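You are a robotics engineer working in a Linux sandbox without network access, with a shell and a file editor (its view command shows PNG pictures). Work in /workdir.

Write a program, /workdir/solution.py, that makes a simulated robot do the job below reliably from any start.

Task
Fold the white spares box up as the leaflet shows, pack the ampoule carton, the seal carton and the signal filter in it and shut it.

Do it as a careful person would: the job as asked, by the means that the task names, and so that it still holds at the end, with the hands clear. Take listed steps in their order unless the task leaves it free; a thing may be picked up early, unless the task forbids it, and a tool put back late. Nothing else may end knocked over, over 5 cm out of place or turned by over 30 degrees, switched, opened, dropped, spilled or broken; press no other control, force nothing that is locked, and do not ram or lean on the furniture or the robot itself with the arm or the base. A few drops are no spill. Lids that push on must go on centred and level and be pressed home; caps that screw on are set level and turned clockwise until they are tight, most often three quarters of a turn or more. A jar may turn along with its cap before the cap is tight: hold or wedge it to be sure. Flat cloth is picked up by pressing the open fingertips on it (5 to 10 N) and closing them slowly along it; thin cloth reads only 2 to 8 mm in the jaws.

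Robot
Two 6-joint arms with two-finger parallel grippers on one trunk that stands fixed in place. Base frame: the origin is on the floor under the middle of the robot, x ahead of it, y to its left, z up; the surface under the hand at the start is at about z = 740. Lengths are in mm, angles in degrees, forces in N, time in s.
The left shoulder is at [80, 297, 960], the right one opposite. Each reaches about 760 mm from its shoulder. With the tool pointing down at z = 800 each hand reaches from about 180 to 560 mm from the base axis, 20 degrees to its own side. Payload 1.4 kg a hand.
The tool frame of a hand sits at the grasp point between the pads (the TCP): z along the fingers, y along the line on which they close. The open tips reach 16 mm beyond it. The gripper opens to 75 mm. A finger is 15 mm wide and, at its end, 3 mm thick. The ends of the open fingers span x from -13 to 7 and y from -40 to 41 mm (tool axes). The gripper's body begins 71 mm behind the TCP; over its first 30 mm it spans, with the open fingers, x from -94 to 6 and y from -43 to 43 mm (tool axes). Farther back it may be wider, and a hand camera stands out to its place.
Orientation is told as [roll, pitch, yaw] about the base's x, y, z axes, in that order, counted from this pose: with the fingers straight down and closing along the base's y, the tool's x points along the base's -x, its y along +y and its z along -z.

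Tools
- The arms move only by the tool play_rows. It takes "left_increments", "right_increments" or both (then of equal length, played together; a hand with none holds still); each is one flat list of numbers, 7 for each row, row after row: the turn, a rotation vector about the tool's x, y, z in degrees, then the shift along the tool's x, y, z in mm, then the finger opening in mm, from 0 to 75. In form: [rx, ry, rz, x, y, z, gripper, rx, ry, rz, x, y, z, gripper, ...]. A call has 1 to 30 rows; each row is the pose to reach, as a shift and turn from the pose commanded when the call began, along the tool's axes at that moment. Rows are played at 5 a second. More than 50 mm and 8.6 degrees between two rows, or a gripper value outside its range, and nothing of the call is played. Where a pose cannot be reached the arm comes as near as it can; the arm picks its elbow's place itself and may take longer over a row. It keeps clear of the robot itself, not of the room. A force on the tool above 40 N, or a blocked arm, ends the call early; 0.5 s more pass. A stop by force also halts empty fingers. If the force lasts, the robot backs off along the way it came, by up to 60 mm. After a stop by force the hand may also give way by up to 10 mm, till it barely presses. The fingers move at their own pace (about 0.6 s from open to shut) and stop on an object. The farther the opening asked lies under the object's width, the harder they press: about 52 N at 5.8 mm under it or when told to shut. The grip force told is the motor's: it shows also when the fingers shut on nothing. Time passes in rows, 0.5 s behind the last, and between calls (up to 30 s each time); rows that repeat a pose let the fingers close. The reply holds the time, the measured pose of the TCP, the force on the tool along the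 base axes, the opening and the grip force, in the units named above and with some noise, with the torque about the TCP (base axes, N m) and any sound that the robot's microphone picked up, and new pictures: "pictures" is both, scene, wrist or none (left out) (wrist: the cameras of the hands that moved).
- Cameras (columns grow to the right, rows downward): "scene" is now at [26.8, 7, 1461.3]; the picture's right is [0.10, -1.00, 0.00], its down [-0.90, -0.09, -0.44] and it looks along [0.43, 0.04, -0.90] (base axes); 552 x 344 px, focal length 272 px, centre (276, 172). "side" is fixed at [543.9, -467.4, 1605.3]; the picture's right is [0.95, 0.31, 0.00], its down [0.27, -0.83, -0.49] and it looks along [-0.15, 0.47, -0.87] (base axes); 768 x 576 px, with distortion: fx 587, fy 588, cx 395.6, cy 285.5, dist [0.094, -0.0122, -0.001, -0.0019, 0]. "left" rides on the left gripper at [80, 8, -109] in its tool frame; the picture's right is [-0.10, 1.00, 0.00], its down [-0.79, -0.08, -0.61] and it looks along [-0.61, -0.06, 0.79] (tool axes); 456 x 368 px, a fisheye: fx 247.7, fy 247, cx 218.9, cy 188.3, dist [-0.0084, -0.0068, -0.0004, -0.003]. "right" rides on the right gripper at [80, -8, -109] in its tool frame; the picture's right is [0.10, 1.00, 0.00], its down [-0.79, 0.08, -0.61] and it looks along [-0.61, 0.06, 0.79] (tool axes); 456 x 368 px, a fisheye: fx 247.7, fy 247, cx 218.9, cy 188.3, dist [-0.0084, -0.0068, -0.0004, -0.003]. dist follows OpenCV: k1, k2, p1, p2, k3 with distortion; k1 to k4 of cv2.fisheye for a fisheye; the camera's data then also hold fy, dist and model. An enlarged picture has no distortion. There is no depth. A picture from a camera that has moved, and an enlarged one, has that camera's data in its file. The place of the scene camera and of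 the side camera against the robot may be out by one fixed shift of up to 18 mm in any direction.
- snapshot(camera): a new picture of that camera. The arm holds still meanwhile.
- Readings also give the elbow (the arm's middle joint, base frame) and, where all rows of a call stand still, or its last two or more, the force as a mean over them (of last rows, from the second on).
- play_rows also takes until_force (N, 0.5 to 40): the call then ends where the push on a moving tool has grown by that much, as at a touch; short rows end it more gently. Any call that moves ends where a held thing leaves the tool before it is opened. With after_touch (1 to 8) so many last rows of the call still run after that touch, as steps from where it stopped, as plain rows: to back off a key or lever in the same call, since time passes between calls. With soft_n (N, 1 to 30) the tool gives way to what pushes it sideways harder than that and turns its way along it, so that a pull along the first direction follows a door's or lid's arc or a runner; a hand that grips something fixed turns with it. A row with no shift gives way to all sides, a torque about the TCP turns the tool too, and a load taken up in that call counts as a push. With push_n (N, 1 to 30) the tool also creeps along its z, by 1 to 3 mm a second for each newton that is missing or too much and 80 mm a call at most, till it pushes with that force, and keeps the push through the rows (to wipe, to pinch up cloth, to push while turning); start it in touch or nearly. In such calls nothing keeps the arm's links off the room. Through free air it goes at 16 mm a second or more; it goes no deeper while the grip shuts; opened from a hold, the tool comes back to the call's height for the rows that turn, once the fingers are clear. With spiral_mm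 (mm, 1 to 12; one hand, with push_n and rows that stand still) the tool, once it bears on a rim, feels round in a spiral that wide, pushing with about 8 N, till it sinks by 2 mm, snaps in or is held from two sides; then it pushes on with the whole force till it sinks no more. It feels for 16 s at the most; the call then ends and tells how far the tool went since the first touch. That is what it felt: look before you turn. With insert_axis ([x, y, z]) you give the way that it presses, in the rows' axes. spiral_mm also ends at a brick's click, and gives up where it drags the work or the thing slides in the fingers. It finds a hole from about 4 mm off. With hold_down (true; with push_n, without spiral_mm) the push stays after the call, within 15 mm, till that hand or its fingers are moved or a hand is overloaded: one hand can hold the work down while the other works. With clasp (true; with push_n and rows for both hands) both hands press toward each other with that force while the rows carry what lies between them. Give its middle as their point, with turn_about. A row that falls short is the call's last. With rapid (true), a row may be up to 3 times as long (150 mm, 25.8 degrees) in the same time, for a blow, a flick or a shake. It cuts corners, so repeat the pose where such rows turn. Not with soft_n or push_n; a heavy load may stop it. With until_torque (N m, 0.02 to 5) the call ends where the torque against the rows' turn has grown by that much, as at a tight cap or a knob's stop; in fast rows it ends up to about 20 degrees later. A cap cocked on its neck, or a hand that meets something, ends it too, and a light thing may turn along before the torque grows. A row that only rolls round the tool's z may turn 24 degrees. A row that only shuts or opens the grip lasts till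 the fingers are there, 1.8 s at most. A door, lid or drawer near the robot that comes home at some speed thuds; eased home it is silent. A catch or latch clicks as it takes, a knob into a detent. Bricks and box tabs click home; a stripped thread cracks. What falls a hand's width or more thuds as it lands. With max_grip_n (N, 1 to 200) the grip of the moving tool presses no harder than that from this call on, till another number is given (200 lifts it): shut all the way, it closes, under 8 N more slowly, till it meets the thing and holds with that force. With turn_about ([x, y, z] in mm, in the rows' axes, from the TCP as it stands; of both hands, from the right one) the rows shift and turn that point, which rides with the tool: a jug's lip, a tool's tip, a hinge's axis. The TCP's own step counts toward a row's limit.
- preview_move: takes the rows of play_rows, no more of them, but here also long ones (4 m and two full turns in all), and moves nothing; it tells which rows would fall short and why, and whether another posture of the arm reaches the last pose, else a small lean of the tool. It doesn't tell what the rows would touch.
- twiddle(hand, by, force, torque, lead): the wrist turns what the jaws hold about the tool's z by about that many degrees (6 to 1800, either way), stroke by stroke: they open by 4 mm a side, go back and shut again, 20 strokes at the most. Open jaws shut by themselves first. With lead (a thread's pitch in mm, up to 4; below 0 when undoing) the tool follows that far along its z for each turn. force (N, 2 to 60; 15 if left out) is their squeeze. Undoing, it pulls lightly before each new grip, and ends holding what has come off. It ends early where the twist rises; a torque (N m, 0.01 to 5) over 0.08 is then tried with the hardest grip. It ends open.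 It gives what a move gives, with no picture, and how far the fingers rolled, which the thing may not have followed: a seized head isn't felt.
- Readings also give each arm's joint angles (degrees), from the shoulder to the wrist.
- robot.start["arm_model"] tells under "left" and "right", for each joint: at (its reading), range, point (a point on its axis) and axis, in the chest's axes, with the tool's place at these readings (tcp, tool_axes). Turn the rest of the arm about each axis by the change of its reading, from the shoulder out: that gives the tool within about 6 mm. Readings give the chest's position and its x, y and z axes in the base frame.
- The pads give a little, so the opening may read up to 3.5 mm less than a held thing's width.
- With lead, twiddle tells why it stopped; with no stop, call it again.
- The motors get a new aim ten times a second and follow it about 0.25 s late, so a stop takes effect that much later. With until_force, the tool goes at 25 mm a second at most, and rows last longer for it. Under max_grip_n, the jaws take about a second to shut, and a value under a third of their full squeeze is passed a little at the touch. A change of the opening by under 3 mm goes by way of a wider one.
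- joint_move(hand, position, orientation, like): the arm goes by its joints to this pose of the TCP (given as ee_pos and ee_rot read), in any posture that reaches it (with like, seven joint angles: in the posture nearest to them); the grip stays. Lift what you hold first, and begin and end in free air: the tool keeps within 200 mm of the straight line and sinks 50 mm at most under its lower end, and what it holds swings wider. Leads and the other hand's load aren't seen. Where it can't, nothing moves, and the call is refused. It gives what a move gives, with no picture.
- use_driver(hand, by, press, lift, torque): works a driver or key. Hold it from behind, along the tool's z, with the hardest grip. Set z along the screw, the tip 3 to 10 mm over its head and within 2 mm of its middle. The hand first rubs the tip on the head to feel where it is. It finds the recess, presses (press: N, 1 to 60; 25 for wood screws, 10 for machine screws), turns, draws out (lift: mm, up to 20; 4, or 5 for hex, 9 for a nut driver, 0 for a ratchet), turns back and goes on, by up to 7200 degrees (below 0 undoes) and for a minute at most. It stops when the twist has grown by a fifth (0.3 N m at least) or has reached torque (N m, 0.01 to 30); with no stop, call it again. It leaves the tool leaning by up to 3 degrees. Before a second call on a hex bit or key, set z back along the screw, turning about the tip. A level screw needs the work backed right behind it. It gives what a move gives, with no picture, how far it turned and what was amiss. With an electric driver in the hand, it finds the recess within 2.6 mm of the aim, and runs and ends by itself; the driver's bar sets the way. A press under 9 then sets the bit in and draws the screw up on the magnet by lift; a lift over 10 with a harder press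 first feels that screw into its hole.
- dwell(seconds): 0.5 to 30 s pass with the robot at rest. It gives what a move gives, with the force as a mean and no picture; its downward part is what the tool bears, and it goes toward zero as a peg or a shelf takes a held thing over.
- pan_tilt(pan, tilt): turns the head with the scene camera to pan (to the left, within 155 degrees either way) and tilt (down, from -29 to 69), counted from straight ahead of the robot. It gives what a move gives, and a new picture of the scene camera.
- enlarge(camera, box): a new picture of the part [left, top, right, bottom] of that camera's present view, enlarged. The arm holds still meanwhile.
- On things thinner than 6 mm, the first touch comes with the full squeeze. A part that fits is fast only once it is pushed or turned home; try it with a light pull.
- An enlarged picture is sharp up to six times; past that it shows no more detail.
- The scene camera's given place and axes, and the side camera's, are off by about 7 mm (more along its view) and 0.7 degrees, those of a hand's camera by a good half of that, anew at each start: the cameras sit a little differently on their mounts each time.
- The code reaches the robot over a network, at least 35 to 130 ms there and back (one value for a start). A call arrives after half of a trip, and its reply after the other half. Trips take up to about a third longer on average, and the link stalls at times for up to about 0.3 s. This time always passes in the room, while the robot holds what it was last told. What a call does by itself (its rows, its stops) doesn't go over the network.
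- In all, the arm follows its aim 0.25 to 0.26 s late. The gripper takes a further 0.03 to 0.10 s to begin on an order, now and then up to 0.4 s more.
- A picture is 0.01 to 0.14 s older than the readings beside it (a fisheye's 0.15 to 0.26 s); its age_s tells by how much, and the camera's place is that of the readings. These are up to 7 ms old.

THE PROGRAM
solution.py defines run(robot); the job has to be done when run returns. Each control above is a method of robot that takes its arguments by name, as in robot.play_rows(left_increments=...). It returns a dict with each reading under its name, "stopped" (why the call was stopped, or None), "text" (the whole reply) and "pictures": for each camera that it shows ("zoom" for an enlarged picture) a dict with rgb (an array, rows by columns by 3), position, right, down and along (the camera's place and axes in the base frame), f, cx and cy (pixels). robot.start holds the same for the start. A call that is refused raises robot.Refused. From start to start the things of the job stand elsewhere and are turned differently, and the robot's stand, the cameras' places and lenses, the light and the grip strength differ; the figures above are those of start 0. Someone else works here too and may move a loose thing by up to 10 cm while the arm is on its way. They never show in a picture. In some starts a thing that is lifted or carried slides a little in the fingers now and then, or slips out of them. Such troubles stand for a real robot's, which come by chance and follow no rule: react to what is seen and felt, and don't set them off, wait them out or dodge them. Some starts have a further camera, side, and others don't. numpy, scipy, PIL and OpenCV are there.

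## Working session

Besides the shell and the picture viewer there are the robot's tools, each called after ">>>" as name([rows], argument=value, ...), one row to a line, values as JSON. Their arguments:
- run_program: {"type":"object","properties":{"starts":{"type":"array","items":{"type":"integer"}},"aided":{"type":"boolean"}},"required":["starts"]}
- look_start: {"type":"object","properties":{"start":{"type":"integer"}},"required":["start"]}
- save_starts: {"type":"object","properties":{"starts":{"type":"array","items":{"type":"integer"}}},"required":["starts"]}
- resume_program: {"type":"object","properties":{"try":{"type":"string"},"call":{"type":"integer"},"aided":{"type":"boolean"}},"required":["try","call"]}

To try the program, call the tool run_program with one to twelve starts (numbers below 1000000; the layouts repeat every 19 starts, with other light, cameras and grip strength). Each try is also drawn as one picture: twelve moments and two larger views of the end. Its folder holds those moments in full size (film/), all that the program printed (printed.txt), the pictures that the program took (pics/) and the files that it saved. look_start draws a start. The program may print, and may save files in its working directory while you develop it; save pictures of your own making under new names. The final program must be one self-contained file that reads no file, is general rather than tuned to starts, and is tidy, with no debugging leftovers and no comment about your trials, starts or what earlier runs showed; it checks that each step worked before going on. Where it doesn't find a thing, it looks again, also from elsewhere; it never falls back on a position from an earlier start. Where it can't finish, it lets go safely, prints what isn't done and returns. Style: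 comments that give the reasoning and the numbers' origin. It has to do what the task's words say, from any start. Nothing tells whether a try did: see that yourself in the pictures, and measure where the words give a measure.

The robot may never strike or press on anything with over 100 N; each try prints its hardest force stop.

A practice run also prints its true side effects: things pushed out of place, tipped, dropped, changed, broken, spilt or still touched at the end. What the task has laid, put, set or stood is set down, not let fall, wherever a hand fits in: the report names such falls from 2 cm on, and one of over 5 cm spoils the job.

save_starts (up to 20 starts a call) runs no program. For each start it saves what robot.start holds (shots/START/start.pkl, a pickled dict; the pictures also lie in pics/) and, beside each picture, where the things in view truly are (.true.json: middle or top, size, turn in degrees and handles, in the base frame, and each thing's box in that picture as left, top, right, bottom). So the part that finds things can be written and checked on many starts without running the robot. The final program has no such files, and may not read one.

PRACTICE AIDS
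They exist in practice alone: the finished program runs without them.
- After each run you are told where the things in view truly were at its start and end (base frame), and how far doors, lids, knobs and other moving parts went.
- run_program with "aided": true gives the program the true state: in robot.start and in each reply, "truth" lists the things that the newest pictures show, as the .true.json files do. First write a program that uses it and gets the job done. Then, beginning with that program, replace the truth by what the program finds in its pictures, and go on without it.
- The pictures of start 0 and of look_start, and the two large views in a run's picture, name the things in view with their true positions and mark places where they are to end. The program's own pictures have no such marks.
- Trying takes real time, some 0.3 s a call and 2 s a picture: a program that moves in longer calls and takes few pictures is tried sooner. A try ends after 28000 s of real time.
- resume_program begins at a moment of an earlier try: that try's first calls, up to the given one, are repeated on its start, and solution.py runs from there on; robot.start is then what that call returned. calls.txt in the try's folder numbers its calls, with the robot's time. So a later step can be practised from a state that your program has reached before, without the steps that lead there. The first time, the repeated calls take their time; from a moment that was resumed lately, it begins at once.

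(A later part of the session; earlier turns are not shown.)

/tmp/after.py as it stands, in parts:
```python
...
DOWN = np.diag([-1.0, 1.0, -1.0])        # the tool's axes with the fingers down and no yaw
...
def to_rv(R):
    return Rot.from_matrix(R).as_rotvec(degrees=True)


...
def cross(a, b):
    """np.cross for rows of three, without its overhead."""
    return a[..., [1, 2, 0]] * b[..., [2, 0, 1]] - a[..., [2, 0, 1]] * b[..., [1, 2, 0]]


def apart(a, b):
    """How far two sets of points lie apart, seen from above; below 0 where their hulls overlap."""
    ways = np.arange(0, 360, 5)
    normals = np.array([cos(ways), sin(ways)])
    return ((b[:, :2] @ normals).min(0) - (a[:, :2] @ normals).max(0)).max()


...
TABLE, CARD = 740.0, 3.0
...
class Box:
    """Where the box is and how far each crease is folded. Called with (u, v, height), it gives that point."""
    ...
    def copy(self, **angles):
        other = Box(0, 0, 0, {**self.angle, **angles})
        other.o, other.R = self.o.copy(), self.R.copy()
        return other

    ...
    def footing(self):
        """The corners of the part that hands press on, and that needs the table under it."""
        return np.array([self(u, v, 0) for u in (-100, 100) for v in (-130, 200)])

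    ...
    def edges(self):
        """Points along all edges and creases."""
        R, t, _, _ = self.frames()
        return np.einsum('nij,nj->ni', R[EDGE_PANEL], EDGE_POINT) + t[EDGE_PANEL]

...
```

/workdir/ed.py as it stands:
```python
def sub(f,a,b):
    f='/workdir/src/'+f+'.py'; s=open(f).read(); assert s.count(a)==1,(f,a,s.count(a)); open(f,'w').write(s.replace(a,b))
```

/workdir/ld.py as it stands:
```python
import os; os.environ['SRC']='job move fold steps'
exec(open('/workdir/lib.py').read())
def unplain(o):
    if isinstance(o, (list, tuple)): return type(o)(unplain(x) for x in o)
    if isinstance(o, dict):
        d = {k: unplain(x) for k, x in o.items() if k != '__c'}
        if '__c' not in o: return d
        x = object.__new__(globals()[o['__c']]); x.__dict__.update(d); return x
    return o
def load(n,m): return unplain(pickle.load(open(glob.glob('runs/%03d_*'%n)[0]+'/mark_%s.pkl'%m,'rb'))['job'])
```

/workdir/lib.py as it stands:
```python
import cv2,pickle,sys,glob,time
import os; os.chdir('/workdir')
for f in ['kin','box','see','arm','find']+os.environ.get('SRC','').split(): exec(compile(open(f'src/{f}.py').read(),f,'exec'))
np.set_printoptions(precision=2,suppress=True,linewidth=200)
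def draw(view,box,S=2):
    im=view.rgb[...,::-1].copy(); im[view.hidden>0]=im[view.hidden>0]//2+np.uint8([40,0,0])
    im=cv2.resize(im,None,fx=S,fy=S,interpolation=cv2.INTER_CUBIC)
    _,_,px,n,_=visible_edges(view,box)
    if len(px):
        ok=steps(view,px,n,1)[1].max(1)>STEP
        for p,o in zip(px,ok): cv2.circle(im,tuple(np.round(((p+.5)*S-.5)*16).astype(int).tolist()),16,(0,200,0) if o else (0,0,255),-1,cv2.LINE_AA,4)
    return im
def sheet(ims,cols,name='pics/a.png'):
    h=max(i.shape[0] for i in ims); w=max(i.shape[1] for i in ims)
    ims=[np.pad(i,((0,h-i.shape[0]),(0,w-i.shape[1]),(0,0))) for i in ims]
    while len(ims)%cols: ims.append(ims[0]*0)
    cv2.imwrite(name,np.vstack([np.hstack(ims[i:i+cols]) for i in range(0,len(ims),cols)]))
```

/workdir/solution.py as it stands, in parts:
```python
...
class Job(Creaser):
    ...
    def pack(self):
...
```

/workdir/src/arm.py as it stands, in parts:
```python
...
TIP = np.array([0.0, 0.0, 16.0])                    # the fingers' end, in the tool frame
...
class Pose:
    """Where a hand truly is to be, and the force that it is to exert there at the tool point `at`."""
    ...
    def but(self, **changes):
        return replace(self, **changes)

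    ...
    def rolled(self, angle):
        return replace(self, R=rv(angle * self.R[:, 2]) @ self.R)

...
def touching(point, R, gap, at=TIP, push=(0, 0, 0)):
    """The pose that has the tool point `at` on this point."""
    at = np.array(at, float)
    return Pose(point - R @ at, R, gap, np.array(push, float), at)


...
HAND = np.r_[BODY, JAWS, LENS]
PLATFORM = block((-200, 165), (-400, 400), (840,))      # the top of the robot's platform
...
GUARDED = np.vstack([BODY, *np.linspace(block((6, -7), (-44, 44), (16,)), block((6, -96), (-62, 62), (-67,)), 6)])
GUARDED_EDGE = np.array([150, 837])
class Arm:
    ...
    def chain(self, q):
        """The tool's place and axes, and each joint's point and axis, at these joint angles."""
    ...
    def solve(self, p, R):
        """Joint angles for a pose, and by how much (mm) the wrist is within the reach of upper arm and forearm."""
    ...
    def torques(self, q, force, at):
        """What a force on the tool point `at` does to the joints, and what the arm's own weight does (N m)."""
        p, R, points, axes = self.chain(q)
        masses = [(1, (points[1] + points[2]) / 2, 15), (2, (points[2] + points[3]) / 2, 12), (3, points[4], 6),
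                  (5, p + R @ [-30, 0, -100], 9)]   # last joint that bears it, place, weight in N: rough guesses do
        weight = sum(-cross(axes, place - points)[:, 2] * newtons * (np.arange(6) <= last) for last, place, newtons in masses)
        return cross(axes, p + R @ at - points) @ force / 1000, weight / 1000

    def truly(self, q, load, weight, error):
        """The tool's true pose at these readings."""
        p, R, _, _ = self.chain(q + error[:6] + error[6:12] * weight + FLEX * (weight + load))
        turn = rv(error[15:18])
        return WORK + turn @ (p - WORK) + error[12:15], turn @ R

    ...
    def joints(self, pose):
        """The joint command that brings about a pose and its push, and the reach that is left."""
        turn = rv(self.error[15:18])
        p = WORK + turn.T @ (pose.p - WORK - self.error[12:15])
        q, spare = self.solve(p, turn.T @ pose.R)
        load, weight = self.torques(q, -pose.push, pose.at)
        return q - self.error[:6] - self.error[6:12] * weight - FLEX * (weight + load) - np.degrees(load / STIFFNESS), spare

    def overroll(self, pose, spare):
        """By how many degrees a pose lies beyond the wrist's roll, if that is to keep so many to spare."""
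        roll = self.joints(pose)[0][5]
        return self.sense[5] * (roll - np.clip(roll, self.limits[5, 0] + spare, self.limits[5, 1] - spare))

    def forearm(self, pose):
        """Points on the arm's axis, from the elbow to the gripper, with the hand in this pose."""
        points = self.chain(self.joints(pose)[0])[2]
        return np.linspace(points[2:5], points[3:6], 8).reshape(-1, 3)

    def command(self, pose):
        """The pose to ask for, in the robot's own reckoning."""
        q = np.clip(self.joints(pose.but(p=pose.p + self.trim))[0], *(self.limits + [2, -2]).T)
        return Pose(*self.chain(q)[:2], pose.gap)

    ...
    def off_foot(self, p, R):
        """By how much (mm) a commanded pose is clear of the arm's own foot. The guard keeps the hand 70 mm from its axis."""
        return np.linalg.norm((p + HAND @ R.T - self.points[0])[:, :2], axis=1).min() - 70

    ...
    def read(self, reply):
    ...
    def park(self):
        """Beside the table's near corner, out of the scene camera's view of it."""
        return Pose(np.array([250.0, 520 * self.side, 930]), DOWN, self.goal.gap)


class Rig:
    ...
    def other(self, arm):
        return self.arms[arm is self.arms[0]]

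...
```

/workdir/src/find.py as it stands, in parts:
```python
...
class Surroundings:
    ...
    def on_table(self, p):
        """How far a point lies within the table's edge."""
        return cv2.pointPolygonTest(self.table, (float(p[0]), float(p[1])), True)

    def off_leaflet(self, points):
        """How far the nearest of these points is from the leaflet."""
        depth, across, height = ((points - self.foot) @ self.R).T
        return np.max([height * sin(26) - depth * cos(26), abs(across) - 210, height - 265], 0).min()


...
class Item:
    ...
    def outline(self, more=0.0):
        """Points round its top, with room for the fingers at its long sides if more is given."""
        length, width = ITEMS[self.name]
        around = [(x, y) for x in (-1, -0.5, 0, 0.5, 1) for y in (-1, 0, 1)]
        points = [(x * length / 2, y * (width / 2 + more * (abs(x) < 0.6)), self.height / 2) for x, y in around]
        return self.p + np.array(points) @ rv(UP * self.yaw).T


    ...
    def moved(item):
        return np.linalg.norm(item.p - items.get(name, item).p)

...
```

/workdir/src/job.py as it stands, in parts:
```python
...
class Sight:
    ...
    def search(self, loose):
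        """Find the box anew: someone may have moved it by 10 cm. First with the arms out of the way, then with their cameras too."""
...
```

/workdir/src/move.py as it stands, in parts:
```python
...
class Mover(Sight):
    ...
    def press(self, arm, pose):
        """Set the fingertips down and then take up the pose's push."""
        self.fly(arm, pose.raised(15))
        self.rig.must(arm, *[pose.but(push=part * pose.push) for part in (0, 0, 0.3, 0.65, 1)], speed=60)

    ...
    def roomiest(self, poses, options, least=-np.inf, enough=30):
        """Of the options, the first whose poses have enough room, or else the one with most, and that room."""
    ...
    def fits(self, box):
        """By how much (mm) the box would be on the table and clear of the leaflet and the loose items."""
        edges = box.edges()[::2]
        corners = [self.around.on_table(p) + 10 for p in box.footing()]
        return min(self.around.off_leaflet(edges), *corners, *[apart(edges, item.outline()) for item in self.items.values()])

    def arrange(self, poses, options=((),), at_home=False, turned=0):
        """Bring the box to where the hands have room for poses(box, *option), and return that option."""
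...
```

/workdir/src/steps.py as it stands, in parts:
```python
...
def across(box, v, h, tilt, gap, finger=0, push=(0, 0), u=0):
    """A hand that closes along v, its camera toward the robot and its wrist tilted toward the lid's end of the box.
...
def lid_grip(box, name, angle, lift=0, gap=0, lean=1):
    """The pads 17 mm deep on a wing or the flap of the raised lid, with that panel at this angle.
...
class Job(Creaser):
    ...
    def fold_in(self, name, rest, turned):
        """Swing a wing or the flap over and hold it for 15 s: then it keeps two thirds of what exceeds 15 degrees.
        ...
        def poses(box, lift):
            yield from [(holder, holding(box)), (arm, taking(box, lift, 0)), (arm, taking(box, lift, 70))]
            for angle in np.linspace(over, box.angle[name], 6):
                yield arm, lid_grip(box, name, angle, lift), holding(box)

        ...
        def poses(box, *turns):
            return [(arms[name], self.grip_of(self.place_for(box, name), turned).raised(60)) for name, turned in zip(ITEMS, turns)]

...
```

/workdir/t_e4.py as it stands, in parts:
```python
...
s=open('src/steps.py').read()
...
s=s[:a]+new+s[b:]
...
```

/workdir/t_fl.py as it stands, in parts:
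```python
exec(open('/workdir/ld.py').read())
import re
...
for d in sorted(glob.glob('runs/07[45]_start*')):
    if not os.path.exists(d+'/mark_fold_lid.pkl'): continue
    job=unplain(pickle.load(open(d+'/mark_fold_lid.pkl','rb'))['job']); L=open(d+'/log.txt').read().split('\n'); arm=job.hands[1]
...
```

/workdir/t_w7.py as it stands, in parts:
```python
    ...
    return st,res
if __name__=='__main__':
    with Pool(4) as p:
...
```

```bash
cd /workdir; sed -n '/MARK fold_lid/,$p' runs/078_start135/log.txt | cut -c1-250 | head -28; cat > t_x.py <<'E'
exec(open('/workdir/ld.py').read())
def log(*a): pass
def J(run,st,m='fold_lid'):
    job=unplain(pickle.load(open('runs/%03d_start%d/mark_%s.pkl'%(run,st,m),'rb'))['job']); job.wary=0; return job
def holding(box): return across(box, -22, CARD, -25, 0, push=(0, -20), u=40)
def taking(arm,box,name, lift, short):
    there, steep = lid_grip(box, name, box.angle[name]), lid_grip(box, name, box.angle[name], lift, lean=name == 'flap')
    pose = touching(there.p + there.R @ TIP, steep.R, 55, [0, 0, 16 + short])
    return pose.rolled(-np.clip(arm.overroll(pose, 8), -20, 20))
def parts(job,arm,pose,beside=None):
    q, spare = arm.joints(pose); sl=np.minimum(q - arm.limits[:, 0], arm.limits[:, 1] - q)
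    p, R = arm.chain(q)[:2]; points = p + HAND @ R.T
    off = (p + GUARDED @ R.T)[:, ::2] - GUARDED_EDGE
    tips = np.array([[0, side * (pose.gap / 2 + 3), 16] for side in (-1, 1)])
    d=dict(reach=spare-10,guard=(np.hypot(*off.clip(0).T) + off.max(1).clip(max=0)).min() - 26,plat=(points - PLATFORM[-1])[:, ::2].max(1).min() - 6,
      foot=arm.off_foot(p,R),leaf=job.around.off_leaflet(pose.p + np.r_[HAND,tips] @ pose.R.T))
    d['J%d'%sl.argmin()]=3*sl.min()
    if beside is not None: d['arms']=cdist(arm.forearm(pose), job.rig.other(arm).forearm(beside)).min() - 155
    k=min(d,key=d.get); return k,round(d[k])
def plat(b):
    e=b.edges(); return (e-PLATFORM[-1])[:,::2].max(1).min(), e[(e-PLATFORM[-1])[:,::2].max(1).argmin()].round()
if __name__=='__main__':
  for run,st in ((78,135),(78,154),(76,117)):
    job=J(run,st); holder,arm=job.hands; print(st,'leaflet',job.around.foot.round(), to_rv(job.around.R).round(),'err',arm.error[:6].round(1),arm.error[12:15].round(),'box',job.box.o.round(),job.box.angle['back'])
    for x,y,yaw in ((358,-105,15),(315,-115,15),(335,-115,15),(355,-70,22),(345,-100,7),(335,-100,0)):
        for lift in (0,12,32):
            b=Box(x,y,yaw,job.box.angle).copy(back=41); n='wing+'
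            out=[parts(job,arm,taking(arm,b,n,lift,s)) for s in (70,0)]+[parts(job,arm,lid_grip(b,n,a,lift),holding(b)) for a in (0,32,63,95,126,158)]
            print(x,y,yaw,lift,'fits %.0f plat %.0f'%(job.fits(b),plat(b)[0]),'hold %s %d |'%parts(job,holder,holding(b)),' '.join('%s %d'%o for o in out))
E
python3 t_x.py
```

```text
MARK fold_lid 530 940.9
arrange [12] fine False fits 16 target [ 315. -115.] 15.000000000000002 score 10
move_box right ['side-', -20, 1] room 6
  look44 174/240 198/307 336/354 [361.9 -74.6   0.2] y7.1 fw=91 top=82 iw=98 bw=38 lid=5 s-=89 fe-=94 be-=94 s+=92 fe+=91 be+=93   TRUE s-=90 fe-=90 fe+=90 be-=95 be+=94 fw=90 top=79 iw=100 bw=43 fl=1 | 376 -68 741 y8 t0
  look45 209/255 173/261 324/336 [ 328.6 -115.     0.4] y12.5 fw=91 top=82 iw=98 bw=38 lid=4 s-=87 fe-=94 be-=94 s+=91 fe+=91 be+=93   TRUE s-=89 fe-=90 fe+=90 be-=95 be+=94 fw=90 top=79 iw=100 bw=42 fl=1 | 343 -109 741 y14 t0
arrange [0] fine False fits 41 target [ 315. -100.] 15.000000000000002 score 10
move_box right ['side+', -20, -1] room 25
  look46 288/313 189/323 419/465 [ 327.3 -111.6   -0.1] y12.7 fw=91 top=83 iw=99 bw=40 lid=3 s-=88 fe-=94 be-=94 s+=90 fe+=91 be+=94   TRUE s+=90 fe-=90 fe+=90 be-=95 be+=94 fw=90 top=79 iw=100 bw=42 fl=1 | 343 -109 741 y14 t0
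  look47 304/335 232/350 413/445 [ 327.8 -101.    -0.5] y13.8 fw=91 top=82 iw=98 bw=41 lid=4 s-=87 fe-=94 be-=94 s+=92 fe+=91 be+=94   TRUE s+=92 fe-=90 fe+=90 be-=94 be+=94 fw=90 top=79 iw=100 bw=44 fl=1 | 344 -97 741 y15 t0
arrange [0] fine False fits 35 target [ 315. -115.] 15.000000000000002 score 10
move_box right ['side+', -20, -1] room 25
  look48 307/319 226/347 419/457 [ 329.  -101.8   -0.3] y13.6 fw=91 top=83 iw=99 bw=41 lid=3 s-=88 fe-=94 be-=94 s+=91 fe+=92 be+=94   TRUE s+=92 fe-=90 fe+=90 be+=94 fw=90 top=79 iw=100 bw=44 fl=1 | 344 -97 741 y15 t0
  look49 304/331 224/355 428/462 [ 326.3 -106.7   -0.6] y12.6 fw=91 top=83 iw=99 bw=41 lid=2 s-=87 fe-=94 be-=94 s+=92 fe+=91 be+=94   TRUE s+=92 fe-=90 fe+=90 be-=94 be+=94 fw=90 top=79 iw=100 bw=43 fl=1 | 342 -103 741 y13 t0
arrange [0] fine False fits 37 target [ 315. -115.] 15.000000000000002 score 10
move_box right ['side+', -20, -1] room 26
  look50 300/316 217/313 403/468 [ 325.7 -107.7   -0. ] y12.4 fw=90 top=83 iw=99 bw=41 lid=2 s-=88 fe-=94 be-=94 s+=91 fe+=92 be+=94   TRUE s+=92 fe-=90 fe+=90 be+=94 fw=90 top=79 iw=100 bw=43 fl=1 | 342 -103 741 y13 t0
  look51 304/329 211/309 421/460 [ 327.3 -108.2   -0.5] y13.1 fw=91 top=83 iw=99 bw=41 lid=2 s-=88 fe-=94 be-=94 s+=92 fe+=92 be+=95   TRUE s+=92 fe-=90 fe+=90 be-=94 be+=94 fw=90 top=79 iw=100 bw=43 fl=1 | 342 -106 741 y14 t0
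arrange [0] fine False fits 37 target [ 315. -115.] 15.000000000000002 score 10
move_box right ['side+', -20, -1] room 25
  look52 297/313 213/305 406/464 [ 326.7 -110.1    0.2] y12.7 fw=90 top=83 iw=99 bw=41 lid=2 s-=88 fe-=94 be-=94 s+=91 fe+=92 be+=94   TRUE s+=92 fe-=90 fe+=90 be-=94 be+=94 fw=90 top=79 iw=100 bw=43 fl=1 | 342 -106 741 y14 t0
  look53 303/330 204/308 416/463 [ 328.1 -111.8   -0.5] y13.3 fw=91 top=83 iw=99 bw=41 lid=2 s-=88 fe-=94 be-=94 s+=92 fe+=92 be+=95   TRUE s+=92 fe-=90 fe+=90 be-=94 be+=94 fw=90 top=79 iw=100 bw=43 fl=1 | 344 -108 741 y14 t0
fold_in wing+ lift 0 room -9
  look54 81/131 122/130 396/436 [ 331.  -115.8    0.3] y13.4 fw=90 top=83 iw=99 bw=39 lid=4 s-=87 fe-=94 be-=94 s+=91 fe+=92 be+=94   TRUE s-=89 s+=88 fe-=90 fe+=90 be+=94 fw=90 top=79 iw=100 bw=42 fl=1 | 344 -109 743 y14 t1
grip wing+ l t1060 [143.2 199.9 104.7] F [ 4.6 -0.3  1.2] g 0.2 40.2 s-=89 s+=88 fe-=90 fe+=90 be+=94 fw=90 top=79 iw=100 bw=42 | 345 -109 742 y15 t0
TROUBLE the wing+ was missed s-=89 s+=88 fe-=90 fe+=90 be+=94 fw=90 top=79 iw=100 bw=42 | 345 -109 742 y15 t0
  look55 456/497 [ 339.  -123.3   -0.4] y12.0 fw=91 top=83 iw=99 bw=32 lid=10 s-=86 fe-=94 be-=94 s+=92 fe+=93 be+=94 w+=2   TRUE s-=89 fe-=90 fe+=90 fw=90 top=79 iw=100 fl=1 | 352 -118 741 y13 t0
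arrange [0] fine False fits 33 target [ 315. -115.] 15.000000000000002 score 17
move_box right ['side+', -20, -1] room 15
135 leaflet [483.  40. 740.] [0. 0. 2.] err [ 0.8  0.3  0.6 -7.   1.   4. ] [-33.  -3.  10.] box [362. -73. 740.] 38.33891611625751
358 -105 15 0 fits 13 plat 11 hold leaf 8 | leaf 74 leaf 42 J3 -37 J3 -40 J3 21 reach 87 plat 127 J5 55
358 -105 15 12 fits 13 plat 11 hold leaf 8 | leaf 82 leaf 48 J3 -68 J3 -60 J3 21 reach 87 plat 127 J5 55
358 -105 15 32 fits 13 plat 11 hold leaf 8 | J3 27 leaf 45 J3 -82 J3 -66 J3 21 reach 87 plat 127 J5 55
315 -115 15 0 fits 21 plat -24 hold leaf 39 | leaf 112 leaf 81 J3 17 J3 16 J3 49 J3 104 plat 89 plat 47
315 -115 15 12 fits 21 plat -24 hold leaf 39 | J3 104 leaf 87 J3 -9 J3 3 J3 49 J3 104 plat 89 plat 47
315 -115 15 32 fits 21 plat -24 hold leaf 39 | J3 47 leaf 84 J3 -82 J3 -26 J3 49 J3 104 plat 89 plat 47
335 -115 15 0 fits 34 plat -7 hold leaf 22 | leaf 94 leaf 63 J3 -1 J3 -3 J3 37 J3 98 plat 105 J5 66
335 -115 15 12 fits 34 plat -7 hold leaf 22 | J3 98 leaf 69 J3 -38 J3 -20 J3 37 J3 98 plat 105 J5 66
335 -115 15 32 fits 34 plat -7 hold leaf 22 | J3 38 leaf 66 J3 -81 J3 -65 J3 37 J3 98 plat 105 J5 66
355 -70 22 0 fits 9 plat -4 hold leaf -6 | leaf 114 leaf 77 J3 20 J3 20 J3 53 J3 107 plat 107 plat 61
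355 -70 22 12 fits 9 plat -4 hold leaf -6 | J3 104 leaf 80 J3 -3 J3 9 J3 53 J3 107 plat 107 plat 61
355 -70 22 32 fits 9 plat -4 hold leaf -6 | J3 50 leaf 69 J3 -83 J3 -16 J3 53 J3 107 plat 107 plat 61
345 -100 7 0 fits 32 plat 20 hold leaf 28 | leaf 38 leaf 12 J3 -79 J3 -68 J3 -15 reach 73 J5 107 J5 24
345 -100 7 12 fits 32 plat 20 hold leaf 28 | reach 48 leaf 21 J3 -79 J3 -70 J3 -15 reach 73 J5 107 J5 24
345 -100 7 32 fits 32 plat 20 hold leaf 28 | J3 -1 reach 27 reach -106 J3 -73 J3 -15 reach 73 J5 107 J5 24
335 -100 0 0 fits 40 plat 33 hold leaf 45 | leaf 8 leaf -13 J3 -90 J3 -75 J3 -53 reach 57 J5 84 J5 0
335 -100 0 12 fits 40 plat 33 hold leaf 45 | reach 13 leaf -3 reach -93 reach -77 J3 -53 reach 57 J5 84 J5 0
335 -100 0 32 fits 40 plat 33 hold leaf 45 | J3 -46 reach 2 reach -129 reach -88 J3 -53 reach 57 J5 84 J5 0
154 leaflet [513.  37. 740.] [0. 0. 3.] err [ 0.4  0.   0.6 -6.8  1.   3.3] [-6. -6.  8.] box [ 391. -101.  740.] 39.544787134470035
358 -105 15 0 fits 42 plat 10 hold leaf 31 | leaf 96 leaf 65 J3 -1 J3 4 J3 46 J3 107 plat 97 plat 59
358 -105 15 12 fits 42 plat 10 hold leaf 31 | J3 99 leaf 71 J3 -27 J3 -9 J3 46 J3 107 plat 97 plat 59
358 -105 15 32 fits 42 plat 10 hold leaf 31 | J3 46 leaf 71 J3 -82 J3 -42 J3 46 J3 107 plat 97 plat 59
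315 -115 15 0 fits -0 plat -24 hold leaf 70 | plat 121 plat 93 J3 37 J3 38 J3 67 plat 113 plat 83 plat 22
315 -115 15 12 fits -0 plat -24 hold leaf 70 | J3 113 plat 100 J3 16 J3 27 J3 67 plat 113 plat 83 plat 22
315 -115 15 32 fits -0 plat -24 hold leaf 70 | J3 61 J3 103 J3 -82 J3 7 J3 67 plat 113 plat 83 plat 22
335 -115 15 0 fits 20 plat -8 hold leaf 52 | leaf 117 leaf 86 J3 23 J3 24 J3 58 J3 112 plat 88 plat 37
335 -115 15 12 fits 20 plat -8 hold leaf 52 | J3 109 leaf 92 J3 0 J3 13 J3 58 J3 112 plat 88 plat 37
335 -115 15 32 fits 20 plat -8 hold leaf 52 | J3 55 leaf 92 J3 -81 J3 -11 J3 58 J3 112 plat 88 plat 37
355 -70 22 0 fits 18 plat -5 hold leaf 23 | foot 116 plat 94 J3 36 J3 40 J3 69 J3 119 plat 87 plat 32
355 -70 22 12 fits 18 plat -5 hold leaf 23 | J3 111 plat 105 J3 19 J3 30 J3 69 J3 119 plat 87 plat 32
355 -70 22 32 fits 18 plat -5 hold leaf 23 | J3 63 leaf 94 J3 -57 J3 11 J3 69 J3 119 plat 87 plat 32
345 -100 7 0 fits 51 plat 19 hold leaf 54 | leaf 59 leaf 35 J3 -81 J3 -69 J3 19 J3 96 plat 105 J5 32
345 -100 7 12 fits 51 plat 19 hold leaf 54 | J3 71 leaf 44 J3 -80 J3 -70 J3 19 J3 96 plat 105 J5 32
345 -100 7 32 fits 51 plat 19 hold leaf 54 | J3 27 leaf 56 J3 -88 J3 -73 J3 19 J3 96 plat 105 J5 32
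335 -100 0 0 fits 63 plat 33 hold leaf 76 | leaf 29 leaf 10 J3 -91 J3 -75 J3 -11 J3 85 J5 90 J5 7
335 -100 0 12 fits 63 plat 33 hold leaf 76 | reach 40 leaf 19 J3 -87 J3 -76 J3 -11 J3 85 J5 90 J5 7
335 -100 0 32 fits 63 plat 33 hold leaf 76 | J3 2 reach 31 reach -100 J3 -78 J3 -11 J3 85 J5 90 J5 7
117 leaflet [498. 136. 740.] [0. 0. 7.] err [-0.  -0.2  0.5 -1.7 -0.6  3.9] [ 6. -5.  4.] box [ 388. -156.  740.] 40.18631743336222
358 -105 15 0 fits 36 plat 10 hold leaf 79 | leaf 76 leaf 49 leaf -6 leaf 13 reach 64 leaf 117 plat 97 plat 59
358 -105 15 12 fits 36 plat 10 hold leaf 79 | leaf 88 leaf 57 J3 0 leaf 14 reach 64 leaf 117 plat 97 plat 59
358 -105 15 32 fits 36 plat 10 hold leaf 79 | J3 65 leaf 65 J3 -68 J3 -9 reach 64 leaf 117 plat 97 plat 59
315 -115 15 0 fits -7 plat -24 hold plat 85 | plat 111 leaf 88 leaf 34 leaf 52 J3 86 plat 115 plat 85 guard 26
315 -115 15 12 fits -7 plat -24 hold plat 85 | leaf 127 leaf 97 J3 38 J3 48 J3 86 plat 115 plat 85 guard 26
315 -115 15 32 fits -7 plat -24 hold plat 85 | J3 79 leaf 105 J3 -39 J3 29 J3 86 plat 115 plat 85 guard 26
335 -115 15 0 fits 13 plat -8 hold leaf 92 | leaf 98 leaf 70 leaf 16 leaf 34 J3 78 J3 130 plat 90 plat 36
335 -115 15 12 fits 13 plat -8 hold leaf 92 | leaf 109 leaf 79 J3 23 J3 35 J3 78 J3 130 plat 90 plat 36
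335 -115 15 32 fits 13 plat -8 hold leaf 92 | J3 73 leaf 87 J3 -67 J3 14 J3 78 J3 130 plat 90 plat 36
355 -70 22 0 fits 13 plat -5 hold leaf 39 | plat 111 leaf 83 leaf 34 leaf 39 leaf 85 plat 128 plat 90 plat 32
355 -70 22 12 fits 13 plat -5 hold leaf 39 | leaf 124 leaf 89 J3 39 leaf 40 leaf 85 plat 128 plat 90 plat 32
355 -70 22 32 fits 13 plat -5 hold leaf 39 | J3 80 leaf 85 J3 -25 J3 33 leaf 85 plat 128 plat 90 plat 32
345 -100 7 0 fits 47 plat 19 hold leaf 89 | leaf 41 leaf 19 J3 -58 J3 -24 reach 38 leaf 103 plat 105 J5 33
345 -100 7 12 fits 47 plat 19 hold leaf 89 | leaf 54 leaf 29 J3 -66 J3 -49 reach 38 leaf 103 plat 105 J5 33
345 -100 7 32 fits 47 plat 19 hold leaf 89 | reach 46 leaf 43 J3 -74 J3 -59 reach 38 leaf 103 plat 105 J5 33
335 -100 0 0 fits 54 plat 33 hold plat 82 | leaf 12 leaf -4 J3 -78 J3 -62 reach 15 leaf 92 J5 90 J5 8
335 -100 0 12 fits 54 plat 33 hold plat 82 | leaf 28 leaf 6 J3 -73 J3 -62 reach 15 leaf 92 J5 90 J5 8
335 -100 0 32 fits 54 plat 33 hold plat 82 | reach 20 leaf 22 reach -90 J3 -64 reach 15 leaf 92 J5 90 J5 8
```

```bash
cd /workdir; cat > e_a.py <<'E'
from ed import sub
sub('arm', '''        """The pose to ask for, in the robot's own reckoning."""
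        q = np.clip(self.joints(pose.but(p=pose.p + self.trim))[0], *(self.limits + [2, -2]).T)
        return Pose(*self.chain(q)[:2], pose.gap)
''', '''        """The pose to ask for, in the robot's own reckoning.

        Each degree that the wrist lacks at its stop would put the fingertips 4 mm off, so the first three joints make that up.
        """
        wanted, bounds = self.joints(pose.but(p=pose.p + self.trim))[0], (self.limits + [2, -2]).T
        q, (p, R, _, _) = np.clip(wanted, *bounds), self.chain(wanted)
        goal = p + R @ TIP
        for _ in range(4 * (q != wanted)[3:5].any()):
            p, R, points, axes = self.chain(q)
            ways = cross(axes, p + R @ TIP - points)[:3]
            q[:3] += np.degrees(np.linalg.solve(ways @ ways.T + 50 ** 2 * np.eye(3), ways @ (goal - p - R @ TIP)))      # damped
        return Pose(*self.chain(np.clip(q, *bounds))[:2], pose.gap)
''')
sub('move', '''        """By how much (mm) the box would be on the table and clear of the leaflet and the loose items."""
        edges = box.edges()[::2]
        corners = [self.around.on_table(p) + 10 for p in box.footing()]
        return min(self.around.off_leaflet(edges), *corners, *[apart(edges, item.outline()) for item in self.items.values()])
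''', '''        """By how much (mm) the box would be on the table and clear of the platform, the leaflet and the loose items."""
        edges = box.edges()[::2]
        corners = [self.around.on_table(p) + 10 for p in box.footing()]
        beyond = (edges - PLATFORM[-1])[:, ::2]
        platform = beyond[beyond[:, 1] > -30].max(1).min(initial=np.inf) + 10       # all but the raised lid passes under it
        return min(self.around.off_leaflet(edges), platform, *corners, *[apart(edges, item.outline()) for item in self.items.values()])
''')
E
python3 e_a.py; cat > t_x2.py <<'E'
exec(open('/workdir/t_x.py').read().split("if __name__")[0])
job=J(78,135); holder,arm=job.hands
for x,y,yaw,bk in ((343,-109,14,42),(344,-97,15,44),(342,-103,13,43),(357,-68,19,43),(359,-69,19,42)):
    b=Box(x,y,yaw,job.box.angle).copy(back=bk,lid=0); print('true state',x,y,yaw,plat(b))
def tipmiss(arm,pose):
    c=arm.command(pose); q=arm.solve(c.p,c.R)[0]; load,w=arm.torques(q,-pose.push,pose.at); p,R=arm.truly(q,0,w,arm.error)
    return round(np.linalg.norm(p+R@TIP-pose.p-pose.R@TIP),1), round(np.linalg.norm(to_rv(R@pose.R.T)),1)
for x in (328,335,345,358,375,400,440):
    b=Box(x,-112,13,job.box.angle).copy(back=41)
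    print(x,[(parts(job,arm,lid_grip(b,'wing+',a,0))[1],*map(float,tipmiss(arm,lid_grip(b,'wing+',a,0)))) for a in (0,16,32,48)])
for x in (500,560,620,680,740):
    print(x,[(parts(job,arm,P),*map(float,tipmiss(arm,P))) for P in [Pose(np.array([x,297,z]),DOWN,0) for z in (760,860,960)]])
E
python3 t_x2.py
```

```text
true state 343 -109 14 (np.float64(-0.7434445651848023), array([164.,  41., 838.]))
true state 344 -97 15 (np.float64(-0.6884676456255931), array([164.,  44., 839.]))
true state 342 -103 13 (np.float64(1.2798720495069347), array([166.,  48., 840.]))
true state 357 -68 19 (np.float64(1.4360005445134902), array([166.,  64., 840.]))
true state 359 -69 19 (np.float64(1.903048983240808), array([167.,  67., 841.]))
328 [(-14, 1.6, 4.1), (-20, 1.9, 4.8), (-12, 1.3, 3.1), (8, 0.3, 0.1)]
335 [(-23, 2.0, 5.5), (-31, 2.3, 6.1), (-21, 1.7, 4.3), (2, 0.5, 0.8)]
345 [(-42, 2.7, 7.5), (-63, 2.7, 7.6), (-43, 2.3, 6.0), (-10, 1.0, 2.4)]
358 [(-65, 8.0, 8.4), (-63, 13.8, 7.6), (-58, 10.5, 6.3), (-35, 1.8, 4.5)]
375 [(-65, 24.7, 8.4), (-63, 30.4, 7.5), (-58, 26.8, 6.2), (-50, 13.9, 4.7)]
400 [(-65, 49.7, 8.4), (-66, 55.1, 7.5), (-61, 50.9, 6.1), (-50, 37.3, 4.6)]
440 [(-100, 89.7, 8.4), (-105, 94.7, 7.4), (-100, 89.7, 6.0), (-85, 75.1, 4.4)]
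500 [(('leaf', -20), 0.4, 0.1), (('J3', -22), 0.8, 2.0), (('J3', -61), 33.7, 6.5)]
560 [(('reach', -53), 42.3, 0.1), (('reach', -67), 57.7, 1.6), (('reach', -99), 88.7, 5.2)]
620 [(('reach', -112), 102.2, 0.1), (('reach', -126), 116.1, 1.3), (('reach', -154), 144.5, 4.2)]
680 [(('reach', -172), 162.1, 0.1), (('reach', -185), 174.9, 1.0), (('reach', -211), 201.0, 3.5)]
740 [(('reach', -232), 222.1, 0.1), (('reach', -244), 233.8, 0.8), (('reach', -268), 258.0, 2.9)]
```

```bash
cd /workdir; cat > e_b.py <<'E'
from ed import sub
sub('steps', '''        def holding(box):
            return across(box, -22, CARD, -25, 0, push=(0, -20), u=40)      # as far from the other wrist as the walls let it
''', '''        def holding(box, u):
            """At u = 40 it is as far from the other wrist as the walls let it; less where the leaflet is near."""
            return across(box, -22, CARD, -25, 0, push=(0, -20), u=u)
''')
sub('steps', '''        def poses(box, lift):
            yield from [(holder, holding(box)), (arm, taking(box, lift, 0)), (arm, taking(box, lift, 70))]
            for angle in np.linspace(over, box.angle[name], 6):
                yield arm, lid_grip(box, name, angle, lift), holding(box)
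''', '''        def poses(box, u, lift):
            yield from [(holder, holding(box, u)), (arm, taking(box, lift, 0)), (arm, taking(box, lift, 70))]
            for angle in np.linspace(over, box.angle[name], 6):
                yield arm, lid_grip(box, name, angle, lift), holding(box, u)
''')
sub('steps', '''            lift, = self.arrange(poses, [(0,), (12,), (24,), (32,)], turned=turned)
            log('fold_in', name, 'lift', lift, 'room %.0f' % self.roomiest(partial(poses, self.box), [(lift,)])[1])  # DEV
            self.park(arm)
            self.press(holder, holding(self.box))
''', '''            u, lift = self.arrange(poses, [(40, 0), (15, 0), (40, 12), (40, 24), (40, 32)], turned=turned)
            log('fold_in', name, 'lift', lift, 'u', u, 'room %.0f' % self.roomiest(partial(poses, self.box), [(u, lift)])[1])  # DEV
            self.park(arm)
            self.press(holder, holding(self.box, u))
''')
E
python3 e_b.py; cat > t_x3.py <<'E'
exec(open('/workdir/t_x.py').read().split("if __name__")[0])
from multiprocessing import Pool
class Stop(Exception): pass
def one(d):
    job=unplain(pickle.load(open(d+'/mark_fold_lid.pkl','rb'))['job']); job.wary=0
    L=open(d+'/log.txt').read().split('MARK fold_lid')[1]
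    m=re.search(r'look\d+ [\d/ ]+\[\s*([-\d.]+)\s+([-\d.]+).*\| (\d+) (-?\d+)',L); off=float(m[1])-int(m[3])
    old=re.search(r'target (\[.*?\] [\d.]{,4})',L); 
    pred=[]
    for a in job.rig.arms:
        P=Pose(np.array([250.,0,800]),DOWN,0); pred.append(250-a.command(P).p[0])
    holder,arm=job.hands; name=['wing+', 'wing-'][::job.box.flip][0]; out=[]
    def mv(t): job.box=t.copy(); out.append(t); return True
    job.move_box=mv
    orig=job.arrange
    def arr(poses,options,**k):
        o=orig(poses,options,**k); out.append((o,job.roomiest(partial(poses,job.box),[o])[1])); raise Stop
    job.arrange=arr
    t0=time.time()
    try: job.fold_in(name,92,15)
    except Stop: pass
    b=job.box; tb=b.moved(-off,0,0)
    return '%s off %.0f pred %.0f %.0f | old %s | new %s y%.1f %s room %.0f fits %.0f trueplat %.0f moves %d %.0fs'%(d[5:],off,*pred,old and old[1],b.o[:2].round(),b.yaw,out[-1][0],out[-1][1],job.fits(b),plat(tb)[0],len(out)-1,time.time()-t0)
import time
ds=[d for d in sorted(glob.glob('runs/07[568]_*')) if os.path.exists(d+'/mark_fold_lid.pkl')]
with Pool(2) as p:
    for r in p.imap(one,ds): print(r,flush=True)
E
time python3 t_x3.py
```

```text
075_start58 off -3 pred -5 -1 | old [355. -85.] 15.0 | new [355. -85.] y15.0 (40, 0) room 21 fits 16 trueplat 8 moves 1 0s
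075_start59 off -11 pred -20 -16 | old [335. -70.] 22.5 | new [ 365. -160.] y22.5 (40, 0) room 24 fits 11 trueplat 9 moves 1 6s
075_start60 off -10 pred -11 -5 | old [365. -70.] 22.5 | new [ 375. -100.] y22.5 (40, 12) room 14 fits 17 trueplat 14 moves 1 3s
075_start66 off 14 pred 14 18 | old [435. -85.] 22.5 | new [455. -70.] y30.0 (15, 0) room 13 fits 5 trueplat 52 moves 1 12s
075_start67 off -4 pred -2 -6 | old [ 365. -100.] 15.0 | new [ 365. -100.] y15.0 (40, 0) room 18 fits 22 trueplat 18 moves 1 1s
075_start69 off -1 pred 2 3 | old [365. -70.] 15.0 | new [365. -70.] y15.0 (40, 0) room 17 fits 16 trueplat 16 moves 1 0s
075_start70 off 12 pred 8 17 | old [395. -70.] 22.5 | new [395. -70.] y22.5 (40, 0) room 30 fits 16 trueplat 13 moves 1 2s
075_start71 off 3 pred 0 8 | old [375. -70.] 22.5 | new [375. -70.] y22.5 (15, 0) room 30 fits 18 trueplat 6 moves 1 1s
075_start72 off 9 pred 9 10 | old [355. -85.] 15.0 | new [355. -85.] y15.0 (40, 0) room 17 fits 16 trueplat -0 moves 1 0s
075_start74 off -2 pred 3 2 | old [365. -70.] 15.0 | new [365. -70.] y15.0 (40, 0) room 30 fits 19 trueplat 16 moves 1 0s
075_start75 off 11 pred 11 8 | old [365. -70.] 15.0 | new [365. -70.] y15.0 (40, 0) room 14 fits 22 trueplat 6 moves 1 0s
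076_start100 off 13 pred 15 14 | old [365. -85.] 15.0 | new [365. -85.] y15.0 (40, 0) room 18 fits 21 trueplat 4 moves 1 0s
076_start101 off 13 pred 14 12 | old [ 375. -100.] 15.0 | new [ 375. -100.] y15.0 (40, 0) room 20 fits 15 trueplat 12 moves 1 1s
076_start102 off 5 pred 15 15 | old [365. -70.] 15.0 | new [365. -70.] y15.0 (40, 0) room 22 fits 25 trueplat 11 moves 1 0s
076_start103 off 5 pred 10 -4 | old [375. -70.] 15.0 | new [375. -70.] y15.0 (40, 0) room 17 fits 24 trueplat 19 moves 1 0s
076_start104 off -7 pred -9 -6 | old [ 415. -100.] 22.5 | new [ 445. -100.] y30.0 (15, 0) room 15 fits 17 trueplat 62 moves 1 11s
076_start105 off -2 pred -1 -4 | old [ 365. -100.] 15.0 | new [ 365. -100.] y15.0 (40, 0) room 19 fits 17 trueplat 16 moves 1 1s
076_start106 off 0 pred 4 4 | old [395. -70.] 22.5 | new [395. -70.] y22.5 (40, 0) room 30 fits 23 trueplat 22 moves 1 2s
076_start111 off 0 pred 5 -5 | old [365. -70.] 15.0 | new [365. -70.] y15.0 (40, 0) room 16 fits 25 trueplat 15 moves 1 0s
076_start116 off 2 pred -6 -3 | old [345. -70.] 22.5 | new [365. -70.] y22.5 (15, 0) room 19 fits 10 trueplat -1 moves 1 4s
076_start117 off 6 pred 6 13 | old [365. -70.] 22.5 | new [375. -70.] y22.5 (40, 12) room 23 fits 18 trueplat 4 moves 1 1s
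076_start95 off 2 pred 3 12 | old [365.  70.] 165. | new [365.  70.] y165.0 (40, 0) room 21 fits 23 trueplat 13 moves 1 0s
076_start99 off 11 pred 12 1 | old [375. -85.] 15.0 | new [375. -85.] y15.0 (40, 0) room 16 fits 21 trueplat 14 moves 1 0s
078_start135 off -14 pred -21 -18 | old [ 315. -115.] 15.0 | new [355. -70.] y22.5 (15, 0) room 14 fits 4 trueplat 3 moves 1 6s
078_start154 off 14 pred 8 11 | old [355. -70.] 22.5 | new [375. -70.] y22.5 (15, 0) room 26 fits 18 trueplat -2 moves 1 1s
real	0m30.840s
user	0m56.127s
sys	0m0.057s
```

```bash
cd /workdir; cat > t_x4.py <<'E'
exec(open('/workdir/t_x.py').read().split("if __name__")[0])
from multiprocessing import Pool
import time
class Stop(Exception): pass
def one(d):
    job=unplain(pickle.load(open(d+'/mark_fold_lid.pkl','rb'))['job']); job.wary=0
    res=[]
    def mv(t): job.box=t.copy(); return True
    job.move_box=mv; orig=job.arrange
    def arr(poses,options,**k):
        o=orig(poses,options,**k); b=job.box
        res.append('%s y%.0f %s r%.0f f%.0f'%(b.o[:2].round(),b.yaw,o,job.roomiest(partial(poses,job.box),[o])[1],job.fits(b))); raise Stop
    job.arrange=arr
    for name,rest,t in [(n,92,15) for n in ['wing+', 'wing-'][::job.box.flip]]+[('flap',58,0)]:
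        try: job.fold_in(name,rest,t)
        except Stop: job.box.angle[name]=rest
    try: job.pack()
    except Stop: pass
    return d[5:]+' '+' | '.join(res[1:])
ds=[d for d in sorted(glob.glob('runs/07[568]_*')) if os.path.exists(d+'/mark_fold_lid.pkl')]
with Pool(2) as p:
    for r in p.imap(one,ds[1:4]+ds[-10:]): print(r,flush=True)
E
time python3 t_x4.py; ./fin; python3 unused.py solution.py; cp solution.py old/clean_079.py
```

```text
075_start59 [ 365. -100.] y8 (40, 32) r15 f20 | [365. -70.] y0 (15, 0) r24 f20 | [365. -70.] y0 (-1, -1, -1) r30 f20
075_start60 [365. -70.] y8 (40, 32) r15 f39 | [365. -70.] y0 (40, 0) r21 f31 | [365. -70.] y0 (-1, -1, -1) r30 f31
075_start66 [405. -70.] y8 (40, 32) r21 f17 | [405. -70.] y8 (40, 0) r3 f17 | [405. -70.] y8 (-1, -1, -1) r30 f17
076_start104 [385. -70.] y8 (40, 32) r22 f20 | [365. -70.] y0 (40, 0) r24 f21 | [365. -70.] y0 (-1, -1, -1) r30 f21
076_start105 [375. -70.] y8 (40, 32) r15 f50 | [365. -70.] y0 (40, 12) r25 f65 | [365. -70.] y0 (-1, -1, -1) r30 f65
076_start106 [385. -70.] y8 (40, 32) r16 f57 | [365. -70.] y0 (40, 12) r27 f62 | [365. -70.] y0 (-1, -1, -1) r30 f62
076_start111 [385. -70.] y8 (40, 32) r18 f39 | [385. -70.] y8 (40, 0) r9 f39 | [385. -70.] y8 (-1, -1, -1) r25 f39
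076_start116 [375. -85.] y8 (40, 32) r13 f18 | [365. -70.] y0 (40, 0) r30 f28 | [365. -70.] y0 (-1, -1, -1) r30 f28
076_start117 [385. -70.] y8 (40, 32) r17 f32 | [365. -70.] y0 (40, 24) r24 f43 | [365. -70.] y0 (-1, -1, -1) r30 f43
076_start95 [385.  85.] y172 (40, 32) r15 f66 | [385.  85.] y172 (40, 0) r14 f66 | [385.  85.] y172 (1, 1, -1) r30 f66
076_start99 [395. -70.] y8 (40, 32) r18 f64 | [395. -70.] y8 (40, 0) r7 f64 | [395. -70.] y8 (-1, -1, -1) r20 f64
078_start135 [ 365. -115.] y8 (40, 32) r17 f14 | [365. -70.] y0 (15, 0) r22 f17 | [365. -70.] y0 (-1, -1, -1) r29 f17
078_start154 [ 395. -115.] y8 (40, 32) r16 f17 | [365. -70.] y0 (40, 32) r29 f44 | [365. -70.] y0 (-1, -1, -1) r30 f44
2231 lines
def run 2218
140
real	0m32.796s
user	1m1.572s
sys	0m0.079s
```

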